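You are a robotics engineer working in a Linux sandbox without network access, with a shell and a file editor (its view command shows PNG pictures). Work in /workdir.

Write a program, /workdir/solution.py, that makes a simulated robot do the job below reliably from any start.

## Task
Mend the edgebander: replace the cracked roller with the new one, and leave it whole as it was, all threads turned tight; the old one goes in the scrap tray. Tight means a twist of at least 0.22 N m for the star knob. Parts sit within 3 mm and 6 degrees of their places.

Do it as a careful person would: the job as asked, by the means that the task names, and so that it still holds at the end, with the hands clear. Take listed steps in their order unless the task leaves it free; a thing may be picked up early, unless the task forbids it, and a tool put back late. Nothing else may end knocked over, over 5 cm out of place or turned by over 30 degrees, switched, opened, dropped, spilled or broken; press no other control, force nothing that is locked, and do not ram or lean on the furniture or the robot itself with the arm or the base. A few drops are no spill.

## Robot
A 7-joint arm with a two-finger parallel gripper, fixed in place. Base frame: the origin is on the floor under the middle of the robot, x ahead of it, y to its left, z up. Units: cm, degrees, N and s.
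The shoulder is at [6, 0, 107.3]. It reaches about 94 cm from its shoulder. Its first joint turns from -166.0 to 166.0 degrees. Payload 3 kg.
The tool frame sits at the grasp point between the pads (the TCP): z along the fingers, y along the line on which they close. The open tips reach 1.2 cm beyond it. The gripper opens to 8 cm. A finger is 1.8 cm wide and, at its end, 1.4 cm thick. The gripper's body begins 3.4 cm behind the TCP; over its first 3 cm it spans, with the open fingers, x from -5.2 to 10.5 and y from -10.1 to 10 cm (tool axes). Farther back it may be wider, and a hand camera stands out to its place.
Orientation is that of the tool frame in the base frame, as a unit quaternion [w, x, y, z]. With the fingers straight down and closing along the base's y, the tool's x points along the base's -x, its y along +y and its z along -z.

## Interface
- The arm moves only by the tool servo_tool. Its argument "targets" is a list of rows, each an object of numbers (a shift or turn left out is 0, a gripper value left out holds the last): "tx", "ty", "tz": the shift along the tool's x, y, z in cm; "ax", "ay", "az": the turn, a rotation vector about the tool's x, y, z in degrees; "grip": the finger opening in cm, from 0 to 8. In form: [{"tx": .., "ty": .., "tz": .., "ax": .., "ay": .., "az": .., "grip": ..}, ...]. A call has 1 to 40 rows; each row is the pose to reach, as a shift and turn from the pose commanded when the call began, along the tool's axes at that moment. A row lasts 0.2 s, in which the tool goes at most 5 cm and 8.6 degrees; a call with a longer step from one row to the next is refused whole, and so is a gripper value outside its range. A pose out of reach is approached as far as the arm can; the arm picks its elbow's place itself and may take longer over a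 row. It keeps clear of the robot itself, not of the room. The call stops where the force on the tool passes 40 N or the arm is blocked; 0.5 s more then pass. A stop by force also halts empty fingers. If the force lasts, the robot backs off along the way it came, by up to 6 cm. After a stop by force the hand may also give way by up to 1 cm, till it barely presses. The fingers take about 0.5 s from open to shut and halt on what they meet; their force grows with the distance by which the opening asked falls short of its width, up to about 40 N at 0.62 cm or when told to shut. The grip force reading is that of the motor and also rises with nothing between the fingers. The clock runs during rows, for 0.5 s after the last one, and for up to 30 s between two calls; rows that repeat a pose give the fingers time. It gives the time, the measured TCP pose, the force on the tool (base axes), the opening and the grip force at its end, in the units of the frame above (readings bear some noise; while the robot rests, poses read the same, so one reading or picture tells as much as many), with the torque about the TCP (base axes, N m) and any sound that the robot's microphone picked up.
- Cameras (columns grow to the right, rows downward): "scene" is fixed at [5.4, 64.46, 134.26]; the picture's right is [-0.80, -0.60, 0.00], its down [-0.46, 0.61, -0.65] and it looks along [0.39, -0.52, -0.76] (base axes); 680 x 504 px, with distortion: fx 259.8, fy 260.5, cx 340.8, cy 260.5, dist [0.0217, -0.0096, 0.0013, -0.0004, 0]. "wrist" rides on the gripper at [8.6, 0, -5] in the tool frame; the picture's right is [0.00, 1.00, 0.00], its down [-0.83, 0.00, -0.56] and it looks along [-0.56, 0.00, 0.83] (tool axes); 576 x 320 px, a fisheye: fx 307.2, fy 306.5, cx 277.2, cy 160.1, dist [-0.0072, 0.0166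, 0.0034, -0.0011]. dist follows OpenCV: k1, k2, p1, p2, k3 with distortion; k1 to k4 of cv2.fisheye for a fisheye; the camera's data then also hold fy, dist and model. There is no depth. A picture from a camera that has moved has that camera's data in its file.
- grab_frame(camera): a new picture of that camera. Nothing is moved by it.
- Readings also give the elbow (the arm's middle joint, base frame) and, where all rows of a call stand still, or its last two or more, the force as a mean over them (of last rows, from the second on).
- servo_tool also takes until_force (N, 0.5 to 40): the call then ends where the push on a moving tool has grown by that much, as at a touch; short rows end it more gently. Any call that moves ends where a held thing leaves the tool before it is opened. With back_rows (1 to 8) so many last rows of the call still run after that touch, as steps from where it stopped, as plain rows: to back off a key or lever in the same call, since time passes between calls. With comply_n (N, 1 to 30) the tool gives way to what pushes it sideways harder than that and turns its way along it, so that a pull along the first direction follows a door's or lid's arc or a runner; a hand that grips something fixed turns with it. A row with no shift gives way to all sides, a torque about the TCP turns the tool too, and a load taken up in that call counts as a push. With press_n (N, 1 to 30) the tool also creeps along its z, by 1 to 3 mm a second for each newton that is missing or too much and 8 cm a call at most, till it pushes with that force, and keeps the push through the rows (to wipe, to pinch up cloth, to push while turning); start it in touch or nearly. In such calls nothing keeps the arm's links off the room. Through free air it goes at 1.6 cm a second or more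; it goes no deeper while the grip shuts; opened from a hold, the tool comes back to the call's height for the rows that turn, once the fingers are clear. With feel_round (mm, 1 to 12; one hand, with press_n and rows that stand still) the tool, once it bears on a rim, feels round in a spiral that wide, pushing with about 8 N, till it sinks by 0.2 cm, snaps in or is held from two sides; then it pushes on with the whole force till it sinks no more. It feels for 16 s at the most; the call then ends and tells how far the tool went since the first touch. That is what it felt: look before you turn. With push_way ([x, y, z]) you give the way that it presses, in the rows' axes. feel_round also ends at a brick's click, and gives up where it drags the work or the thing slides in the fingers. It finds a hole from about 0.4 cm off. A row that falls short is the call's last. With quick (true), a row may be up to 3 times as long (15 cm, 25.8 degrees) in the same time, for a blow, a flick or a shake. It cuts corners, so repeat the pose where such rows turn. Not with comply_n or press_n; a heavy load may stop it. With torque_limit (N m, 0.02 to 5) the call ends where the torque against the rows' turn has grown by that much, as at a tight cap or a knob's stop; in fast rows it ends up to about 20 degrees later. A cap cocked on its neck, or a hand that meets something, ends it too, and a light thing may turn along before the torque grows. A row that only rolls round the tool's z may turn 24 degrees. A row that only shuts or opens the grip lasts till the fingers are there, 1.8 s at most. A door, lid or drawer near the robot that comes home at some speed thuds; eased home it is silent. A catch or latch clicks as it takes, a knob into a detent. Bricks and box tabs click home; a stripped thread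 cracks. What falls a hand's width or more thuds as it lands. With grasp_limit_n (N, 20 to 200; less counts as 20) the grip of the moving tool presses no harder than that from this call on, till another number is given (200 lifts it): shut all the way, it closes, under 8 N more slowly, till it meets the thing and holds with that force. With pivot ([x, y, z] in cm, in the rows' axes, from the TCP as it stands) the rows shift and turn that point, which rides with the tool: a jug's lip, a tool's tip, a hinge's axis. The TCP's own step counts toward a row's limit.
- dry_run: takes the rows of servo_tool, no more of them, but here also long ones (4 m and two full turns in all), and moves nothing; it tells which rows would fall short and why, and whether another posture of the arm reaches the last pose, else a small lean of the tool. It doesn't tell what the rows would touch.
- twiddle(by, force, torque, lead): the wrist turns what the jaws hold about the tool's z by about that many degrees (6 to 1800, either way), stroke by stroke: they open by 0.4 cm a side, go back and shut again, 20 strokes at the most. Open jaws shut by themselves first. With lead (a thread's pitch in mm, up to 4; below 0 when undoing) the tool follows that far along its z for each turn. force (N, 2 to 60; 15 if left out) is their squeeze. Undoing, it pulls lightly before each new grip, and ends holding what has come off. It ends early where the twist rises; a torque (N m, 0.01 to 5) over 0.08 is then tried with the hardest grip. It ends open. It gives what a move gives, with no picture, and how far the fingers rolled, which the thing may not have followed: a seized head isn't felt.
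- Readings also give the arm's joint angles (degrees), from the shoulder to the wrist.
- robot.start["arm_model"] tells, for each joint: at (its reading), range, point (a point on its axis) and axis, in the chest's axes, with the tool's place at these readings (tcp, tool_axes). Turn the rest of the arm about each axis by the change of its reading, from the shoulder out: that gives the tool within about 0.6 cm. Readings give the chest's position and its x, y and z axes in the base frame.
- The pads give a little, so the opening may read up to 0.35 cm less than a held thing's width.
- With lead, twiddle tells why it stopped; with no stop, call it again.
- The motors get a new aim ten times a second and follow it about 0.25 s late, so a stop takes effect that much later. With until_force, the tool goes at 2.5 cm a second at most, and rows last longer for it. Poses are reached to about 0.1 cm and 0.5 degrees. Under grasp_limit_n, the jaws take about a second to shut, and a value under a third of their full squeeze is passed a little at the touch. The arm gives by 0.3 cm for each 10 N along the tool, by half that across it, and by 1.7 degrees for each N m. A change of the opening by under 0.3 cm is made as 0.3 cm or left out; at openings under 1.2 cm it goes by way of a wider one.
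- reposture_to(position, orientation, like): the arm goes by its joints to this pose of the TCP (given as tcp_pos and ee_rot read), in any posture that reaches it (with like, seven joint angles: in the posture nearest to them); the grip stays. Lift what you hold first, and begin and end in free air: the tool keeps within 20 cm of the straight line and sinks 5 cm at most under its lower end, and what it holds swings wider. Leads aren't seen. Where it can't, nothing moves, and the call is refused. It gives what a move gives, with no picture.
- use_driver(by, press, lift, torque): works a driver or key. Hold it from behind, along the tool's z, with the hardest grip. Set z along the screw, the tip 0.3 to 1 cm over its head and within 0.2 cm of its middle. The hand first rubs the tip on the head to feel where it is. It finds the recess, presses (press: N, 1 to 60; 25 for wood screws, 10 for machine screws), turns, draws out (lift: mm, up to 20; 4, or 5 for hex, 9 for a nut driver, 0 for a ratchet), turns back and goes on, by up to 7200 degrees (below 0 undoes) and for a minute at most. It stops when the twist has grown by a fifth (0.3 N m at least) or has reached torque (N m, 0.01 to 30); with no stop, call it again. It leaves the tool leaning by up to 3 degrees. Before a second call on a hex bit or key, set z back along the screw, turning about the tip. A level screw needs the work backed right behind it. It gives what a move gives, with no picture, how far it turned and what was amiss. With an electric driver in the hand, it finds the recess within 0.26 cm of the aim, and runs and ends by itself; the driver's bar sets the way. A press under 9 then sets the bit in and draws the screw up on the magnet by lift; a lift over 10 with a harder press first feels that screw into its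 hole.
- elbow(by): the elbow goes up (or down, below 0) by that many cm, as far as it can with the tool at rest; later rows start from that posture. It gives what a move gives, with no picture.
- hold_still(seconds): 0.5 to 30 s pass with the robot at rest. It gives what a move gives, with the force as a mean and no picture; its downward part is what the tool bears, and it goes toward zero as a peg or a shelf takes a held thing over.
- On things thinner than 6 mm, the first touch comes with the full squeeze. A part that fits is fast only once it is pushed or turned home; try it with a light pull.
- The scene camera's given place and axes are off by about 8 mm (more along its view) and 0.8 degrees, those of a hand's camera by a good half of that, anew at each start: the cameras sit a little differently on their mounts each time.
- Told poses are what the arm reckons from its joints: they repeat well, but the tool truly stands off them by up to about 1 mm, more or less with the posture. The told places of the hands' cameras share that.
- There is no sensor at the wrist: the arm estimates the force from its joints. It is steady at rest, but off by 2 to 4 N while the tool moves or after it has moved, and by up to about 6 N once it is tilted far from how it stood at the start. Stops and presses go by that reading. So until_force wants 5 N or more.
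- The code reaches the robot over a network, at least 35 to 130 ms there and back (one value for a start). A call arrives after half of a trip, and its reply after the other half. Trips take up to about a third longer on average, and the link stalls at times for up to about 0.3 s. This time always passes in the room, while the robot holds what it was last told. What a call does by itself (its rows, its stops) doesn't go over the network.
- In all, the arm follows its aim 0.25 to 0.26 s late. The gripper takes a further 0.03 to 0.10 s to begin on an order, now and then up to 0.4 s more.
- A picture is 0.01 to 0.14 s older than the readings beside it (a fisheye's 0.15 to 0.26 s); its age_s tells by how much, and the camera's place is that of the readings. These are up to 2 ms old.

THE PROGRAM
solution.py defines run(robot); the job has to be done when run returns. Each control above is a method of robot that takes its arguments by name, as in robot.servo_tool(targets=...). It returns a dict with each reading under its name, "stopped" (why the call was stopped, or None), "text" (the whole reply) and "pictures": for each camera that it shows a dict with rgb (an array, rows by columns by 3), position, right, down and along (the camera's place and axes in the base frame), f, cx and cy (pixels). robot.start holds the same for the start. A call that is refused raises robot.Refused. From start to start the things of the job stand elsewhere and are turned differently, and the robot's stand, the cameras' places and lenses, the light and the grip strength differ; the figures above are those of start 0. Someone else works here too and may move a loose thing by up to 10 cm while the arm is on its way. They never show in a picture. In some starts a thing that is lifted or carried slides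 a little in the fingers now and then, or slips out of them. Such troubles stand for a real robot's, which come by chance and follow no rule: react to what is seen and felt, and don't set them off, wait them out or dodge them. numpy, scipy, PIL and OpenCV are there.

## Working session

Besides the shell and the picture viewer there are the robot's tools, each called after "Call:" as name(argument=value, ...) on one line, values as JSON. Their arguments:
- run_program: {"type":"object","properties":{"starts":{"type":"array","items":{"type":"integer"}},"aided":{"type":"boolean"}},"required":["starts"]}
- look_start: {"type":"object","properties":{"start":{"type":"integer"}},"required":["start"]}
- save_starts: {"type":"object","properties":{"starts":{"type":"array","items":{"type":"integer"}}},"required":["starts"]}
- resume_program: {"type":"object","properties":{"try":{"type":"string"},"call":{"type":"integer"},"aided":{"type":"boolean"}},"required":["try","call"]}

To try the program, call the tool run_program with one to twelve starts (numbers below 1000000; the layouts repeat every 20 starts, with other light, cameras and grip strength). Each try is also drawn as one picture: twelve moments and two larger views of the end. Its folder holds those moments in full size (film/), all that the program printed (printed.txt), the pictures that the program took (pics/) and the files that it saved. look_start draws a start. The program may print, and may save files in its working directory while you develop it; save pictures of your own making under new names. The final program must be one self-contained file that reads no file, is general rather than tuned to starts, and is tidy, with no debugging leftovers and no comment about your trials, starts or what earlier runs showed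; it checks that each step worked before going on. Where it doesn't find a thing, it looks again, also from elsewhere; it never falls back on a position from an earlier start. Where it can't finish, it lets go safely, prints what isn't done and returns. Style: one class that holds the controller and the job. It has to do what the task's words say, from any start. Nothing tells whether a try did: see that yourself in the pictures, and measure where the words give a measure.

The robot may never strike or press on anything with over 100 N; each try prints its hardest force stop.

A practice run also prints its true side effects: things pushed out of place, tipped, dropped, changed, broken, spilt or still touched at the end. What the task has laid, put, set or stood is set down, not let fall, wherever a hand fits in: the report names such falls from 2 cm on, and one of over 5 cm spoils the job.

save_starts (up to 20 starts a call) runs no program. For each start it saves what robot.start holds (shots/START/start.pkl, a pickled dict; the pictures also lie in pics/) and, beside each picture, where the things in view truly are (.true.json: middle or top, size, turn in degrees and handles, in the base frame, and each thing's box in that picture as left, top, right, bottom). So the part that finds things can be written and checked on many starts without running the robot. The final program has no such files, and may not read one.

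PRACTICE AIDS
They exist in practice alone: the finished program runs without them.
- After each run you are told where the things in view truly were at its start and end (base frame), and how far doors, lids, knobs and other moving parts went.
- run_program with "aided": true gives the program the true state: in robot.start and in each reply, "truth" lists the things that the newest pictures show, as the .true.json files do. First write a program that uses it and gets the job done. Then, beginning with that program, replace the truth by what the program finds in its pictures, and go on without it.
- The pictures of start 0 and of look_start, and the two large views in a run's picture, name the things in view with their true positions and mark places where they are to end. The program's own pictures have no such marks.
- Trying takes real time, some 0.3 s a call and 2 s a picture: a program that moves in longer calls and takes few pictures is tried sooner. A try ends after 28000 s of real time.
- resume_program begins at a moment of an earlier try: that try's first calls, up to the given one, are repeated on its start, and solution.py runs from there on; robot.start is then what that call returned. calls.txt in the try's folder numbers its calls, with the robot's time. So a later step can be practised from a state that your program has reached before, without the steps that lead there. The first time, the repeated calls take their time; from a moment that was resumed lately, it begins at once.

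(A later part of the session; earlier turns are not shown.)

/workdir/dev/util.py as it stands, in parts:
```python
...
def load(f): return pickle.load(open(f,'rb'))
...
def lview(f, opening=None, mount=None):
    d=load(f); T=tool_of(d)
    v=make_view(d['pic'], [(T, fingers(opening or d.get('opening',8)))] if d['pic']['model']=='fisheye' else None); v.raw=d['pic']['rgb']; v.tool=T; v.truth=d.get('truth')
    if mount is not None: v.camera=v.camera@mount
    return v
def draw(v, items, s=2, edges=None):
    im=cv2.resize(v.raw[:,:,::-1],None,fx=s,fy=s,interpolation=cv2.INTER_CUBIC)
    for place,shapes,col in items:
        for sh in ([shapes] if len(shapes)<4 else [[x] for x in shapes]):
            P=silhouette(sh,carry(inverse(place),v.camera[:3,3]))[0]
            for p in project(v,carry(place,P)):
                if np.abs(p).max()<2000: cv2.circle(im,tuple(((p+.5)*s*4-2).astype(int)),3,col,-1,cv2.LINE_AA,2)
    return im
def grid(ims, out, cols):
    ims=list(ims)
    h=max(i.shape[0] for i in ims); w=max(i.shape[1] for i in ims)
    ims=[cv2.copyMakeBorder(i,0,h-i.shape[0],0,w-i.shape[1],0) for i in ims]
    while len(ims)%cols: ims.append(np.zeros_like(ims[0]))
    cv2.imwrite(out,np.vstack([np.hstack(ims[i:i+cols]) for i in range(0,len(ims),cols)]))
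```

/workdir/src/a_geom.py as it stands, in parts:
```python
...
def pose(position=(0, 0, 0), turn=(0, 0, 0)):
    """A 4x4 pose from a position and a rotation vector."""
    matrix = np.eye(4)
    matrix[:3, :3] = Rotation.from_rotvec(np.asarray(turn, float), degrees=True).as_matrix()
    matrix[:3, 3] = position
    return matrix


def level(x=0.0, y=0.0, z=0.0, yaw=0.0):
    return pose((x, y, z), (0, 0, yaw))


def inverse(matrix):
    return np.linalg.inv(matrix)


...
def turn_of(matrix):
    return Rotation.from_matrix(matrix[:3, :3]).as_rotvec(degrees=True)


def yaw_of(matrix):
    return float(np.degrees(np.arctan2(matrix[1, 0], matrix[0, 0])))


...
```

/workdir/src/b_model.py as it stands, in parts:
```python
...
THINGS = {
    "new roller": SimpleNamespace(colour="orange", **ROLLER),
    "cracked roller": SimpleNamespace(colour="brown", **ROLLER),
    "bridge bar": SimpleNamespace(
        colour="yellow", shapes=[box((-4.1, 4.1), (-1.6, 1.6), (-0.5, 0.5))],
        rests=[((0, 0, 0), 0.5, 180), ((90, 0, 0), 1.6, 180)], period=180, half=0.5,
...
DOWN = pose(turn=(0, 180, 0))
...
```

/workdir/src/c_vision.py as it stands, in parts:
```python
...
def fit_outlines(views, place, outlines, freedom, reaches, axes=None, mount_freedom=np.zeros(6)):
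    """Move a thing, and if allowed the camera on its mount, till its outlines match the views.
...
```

View /tmp/a.png

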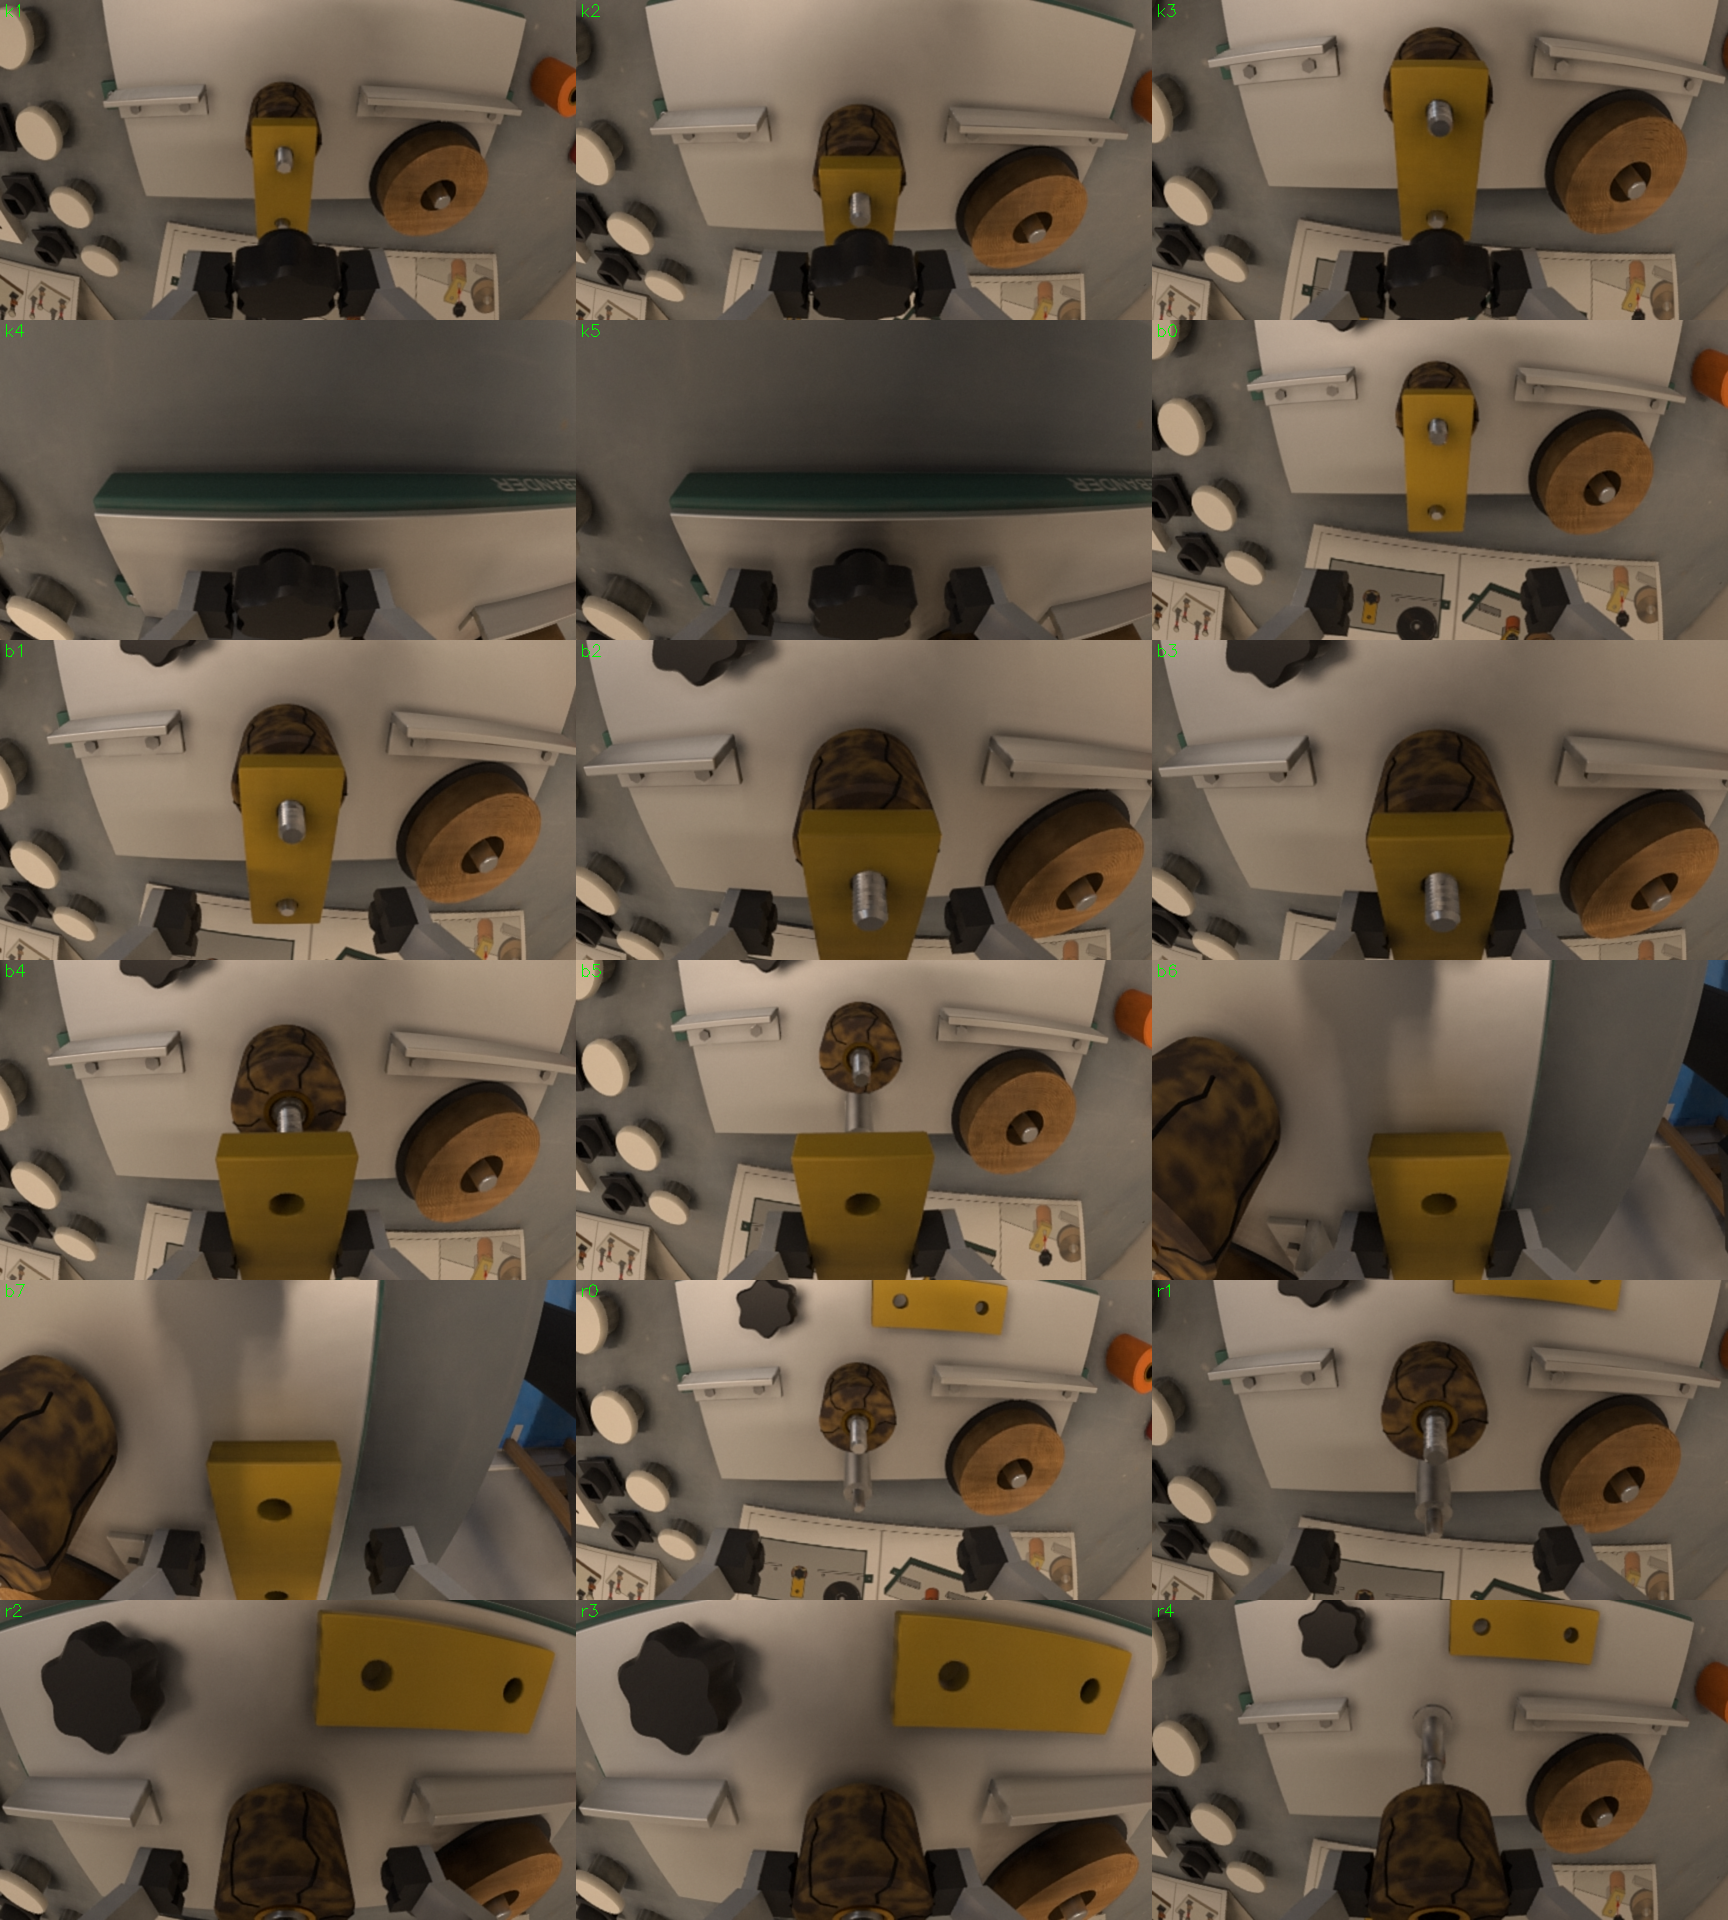

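View /tmp/b.png

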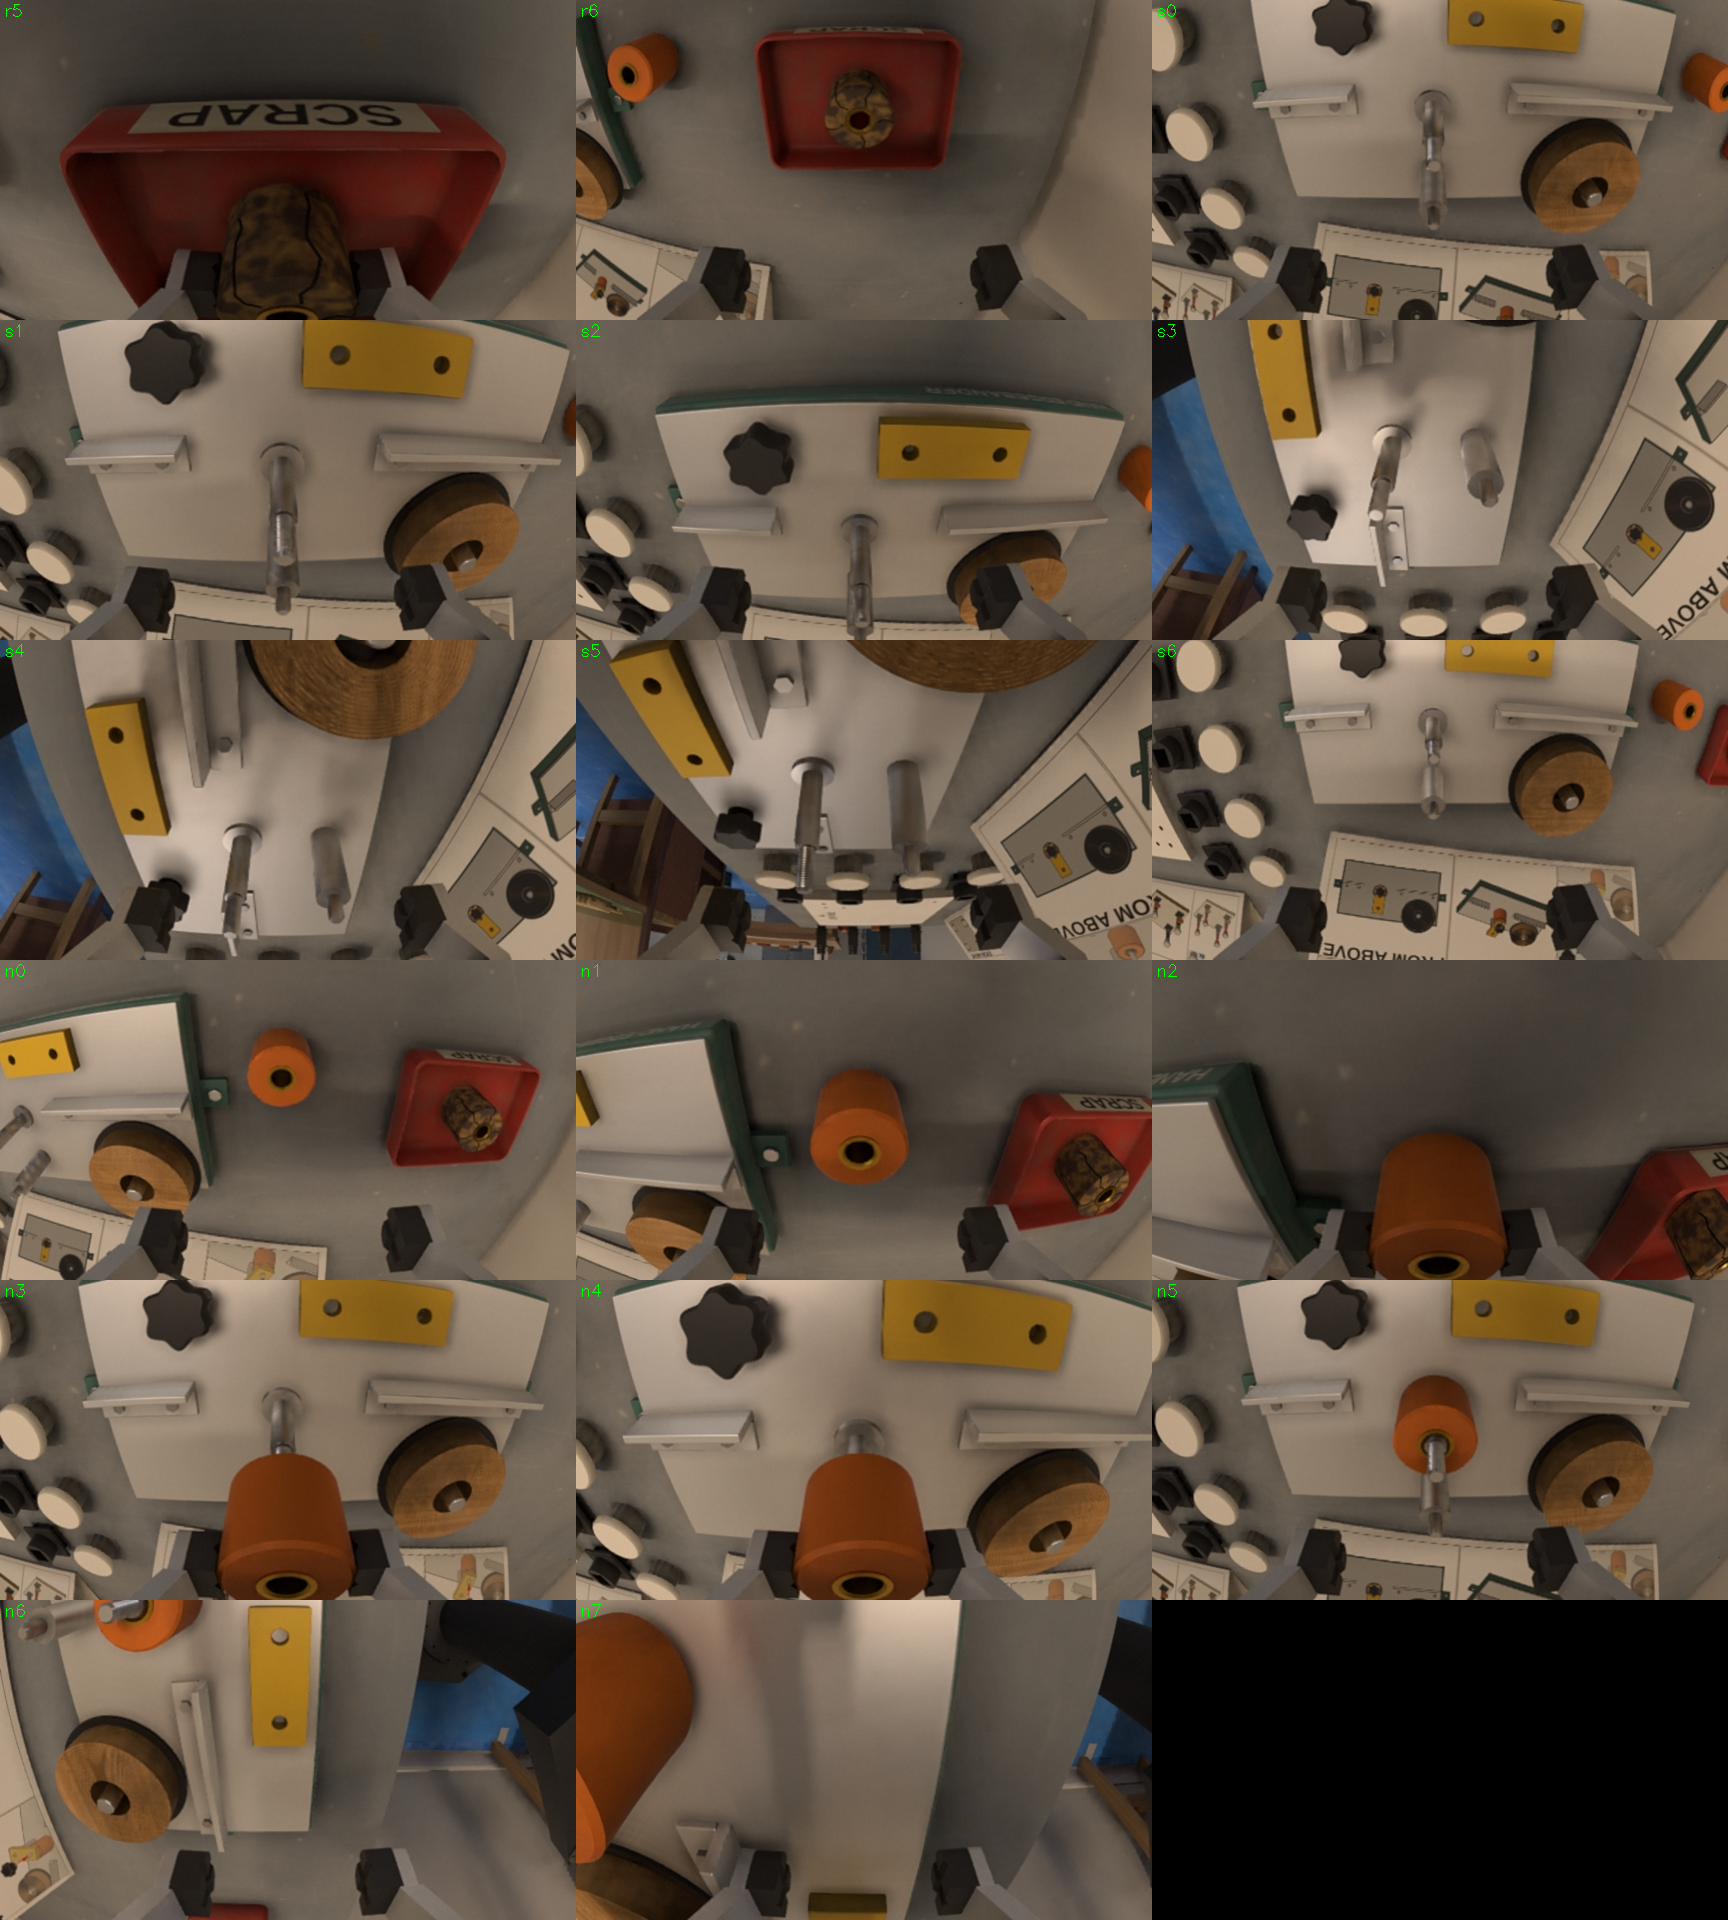

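```bash
cd /workdir && cat src/a_geom.py src/b_model.py src/c_vision.py > dev/lib.py && cat > dev/t5.py <<'E'
from util import *
import time
c=load('/workdir/dev/cal2.pkl'); print(type(c))
M,mount=(c['M'],c['mount']) if isinstance(c,dict) else c
print(M[:3,3],yaw_of(M),mount[:3,3],turn_of(mount))
R5='/workdir/runs/005_start2/';R6='/workdir/runs/006_start2/'
ims=[]
for f,name,op in [(R5+'k1','star knob',3.5),(R5+'k2','star knob',3.5),(R5+'k3','star knob',3.5),(R5+'k4','star knob',3.5),(R5+'b3','bridge bar',3.2),(R5+'b4','bridge bar',3.2),(R5+'b5','bridge bar',3.2),(R5+'b6','bridge bar',3.2),(R5+'r3','cracked roller',4.2),(R5+'r4','cracked roller',4.2),(R5+'r5','cracked roller',4.2),(R6+'n2','new roller',4.1),(R6+'n3','new roller',4.1),(R6+'n4','new roller',4.1)]:
    v=lview(f+'.pkl',op,mount); th=THINGS[name]
    g={'star knob':.85,'bridge bar':.4,'cracked roller':1.1,'new roller':1.45}[name]
    best=None
    for yaw in ([0,20,40] if name=='star knob' else [0]):
        P=v.tool@pose((0,0,g))@inverse(DOWN)@level(yaw=yaw)
        t=time.time()
        Q,_,m=fit_outlines([v],P,[(np.eye(4),th.shapes,th.colour,[])],[.4,.1,.4,1,6,20 if name=='star knob' else 1 if name=='bridge bar' else 0],[16,8,4,3],axes=v.tool)
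        if best is None or m>best[0]: best=(m,Q)
    m,Q=best
    H=inverse(v.tool)@Q
    print(f[-2:],name,'match %.2f'%m,H[:3,3].round(2),turn_of(H@DOWN).round(1),'in machine',(inverse(M)@Q)[:3,3].round(2),'%.2fs'%(time.time()-t))
    ims.append(draw(v,[(Q,th.shapes,(0,255,0))],2)[200:,300:860])
grid(ims,'/tmp/a.png',4)
E
cd dev && python3 t5.py; cat ../shots/0/pics/*scene*.true.json | head -c 1500
```

```text
<class 'tuple'>
[45.62599215 37.25405706 76.4       ] 44.585608439832875 [-0.1575926   0.01169249  0.093579  ] [-0.11948727 -0.30208187  0.52929953]
k1 star knob match 0.91 [0.12 0.09 0.65] [-0.1  1.   2.2] in machine [-1.500e-01 -1.000e-02  1.301e+01] 0.08s
k2 star knob match 0.92 [0.18 0.07 0.58] [0.4 0.3 2.8] in machine [-0.15  0.01  9.51] 0.07s
k3 star knob match 0.94 [0.32 0.1  0.47] [  5.3  -1.6 -56.9] in machine [3.68 0.02 9.62] 0.07s
k4 star knob match 0.80 [0.16 0.03 0.59] [-3.6  0.6 -4.2] in machine [-6.13 -5.08  1.32] 0.07s
b3 bridge bar match 0.78 [0.07 0.03 0.62] [0.3 5.4 0.1] in machine [ 2.45 -0.03  4.96] 0.06s
b4 bridge bar match 0.94 [0.   0.04 0.39] [ 0.4 -0.1  0.1] in machine [ 2.57 -0.14  8.22] 0.05s
b5 bridge bar match 1.00 [-0.04  0.07  0.48] [ 0.   0.8 -0. ] in machine [ 2.57 -0.11 13.16] 0.04s
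b6 bridge bar match 1.00 [-0.09  0.01  0.3 ] [-0.  -1.7  0. ] in machine [-5.93  4.95  0.95] 0.04s
r3 cracked roller match 0.98 [0.06 0.07 1.03] [ 0.2 -1.1  0. ] in machine [-0.09  0.02  2.56] 0.05s
r4 cracked roller match 0.98 [0.06 0.05 0.99] [ 0.1 -0.7 -0. ] in machine [-0.06  0.04 10.61] 0.05s
r5 cracked roller match 0.73 [-0.13  0.05  1.24] [ 2.3 -1.6 -0. ] in machine [ 0.28 40.05 -0.07] 0.06s
n2 new roller match 0.89 [0.28 0.05 1.29] [ 0.1 -0.5  0. ] in machine [-3.87 24.28 -0.13] 0.06s
n3 new roller match 1.00 [0.24 0.06 1.42] [ 0.3 -0.4  0. ] in machine [-0.18  0.02  9.64] 0.05s
n4 new roller match 1.00 [0.2  0.09 1.39] [ 0.3 -0.4  0. ] in machine [-0.09  0.03  5.87] 0.05s
{"time_s": 0.0, "things": [{"name": "roller", "centre": [14.7, 56.3, 76.1], "size": [4.2, 4.2, 4.2], "yaw": -36.0, "tilt": 0, "foot_top_z": [74.0, 78.2], "box": [325, 388, 346, 417]}, {"name": "bridge bar", "centre": [40.4, 46.0, 81.6], "size": [3.2, 8.2, 1.0], "yaw": -45.0, "tilt": 0, "foot_top_z": [81.1, 82.1], "box": [258, 283, 293, 298]}, {"name": "star knob", "centre": [38.6, 44.3, 83.2], "size": [3.6, 3.1, 2.3], "yaw": -45.0, "tilt": 0, "foot_top_z": [82.1, 84.4], "box": [277, 276, 293, 290]}, {"name": "cracked roller", "centre": [38.6, 44.3, 78.9], "size": [4.2, 4.2, 4.2], "yaw": -45.0, "tilt": 0, "foot_top_z": [76.8, 81.0], "box": [280, 284, 298, 305]}, {"name": "scrap", "top": [21.0, 65.1, 74.4], "size": [12.4, 9.4], "yaw": 125.0}, {"name": "screw foot", "centre": [48.3, 24.6, 75.6], "size": [5.0, 5.0, 3.2], "yaw": -45.0, "tilt": 0, "foot_top_z": [74.0, 77.2], "box": [303, 232, 319, 249]}, {"name": "leg socket", "centre": [54.2, 18.6, 75.7], "size": [5.2, 5.2, 3.5], "yaw": -51.0, "tilt": 0, "foot_top_z": [74.0, 77.5], "box": [301, 216, 317, 231]}, {"name": "screw foot", "centre": [54.3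, 30.6, 75.6], "size": [5.0, 5.0, 3.2], "yaw": -45.0, "tilt": 0, "foot_top_z": [74.0, 77.2], "box": [275, 235, 292, 251]}, {"name": "leg socket", "centre": [60.2, 24.6, 75.7], "size": [5.2, 5.2, 3.5], "yaw": -47.0, "tilt": 0, "foot_top_z": [74.0, 77.5], "box": [276, 218, 292, 234]}]}
```

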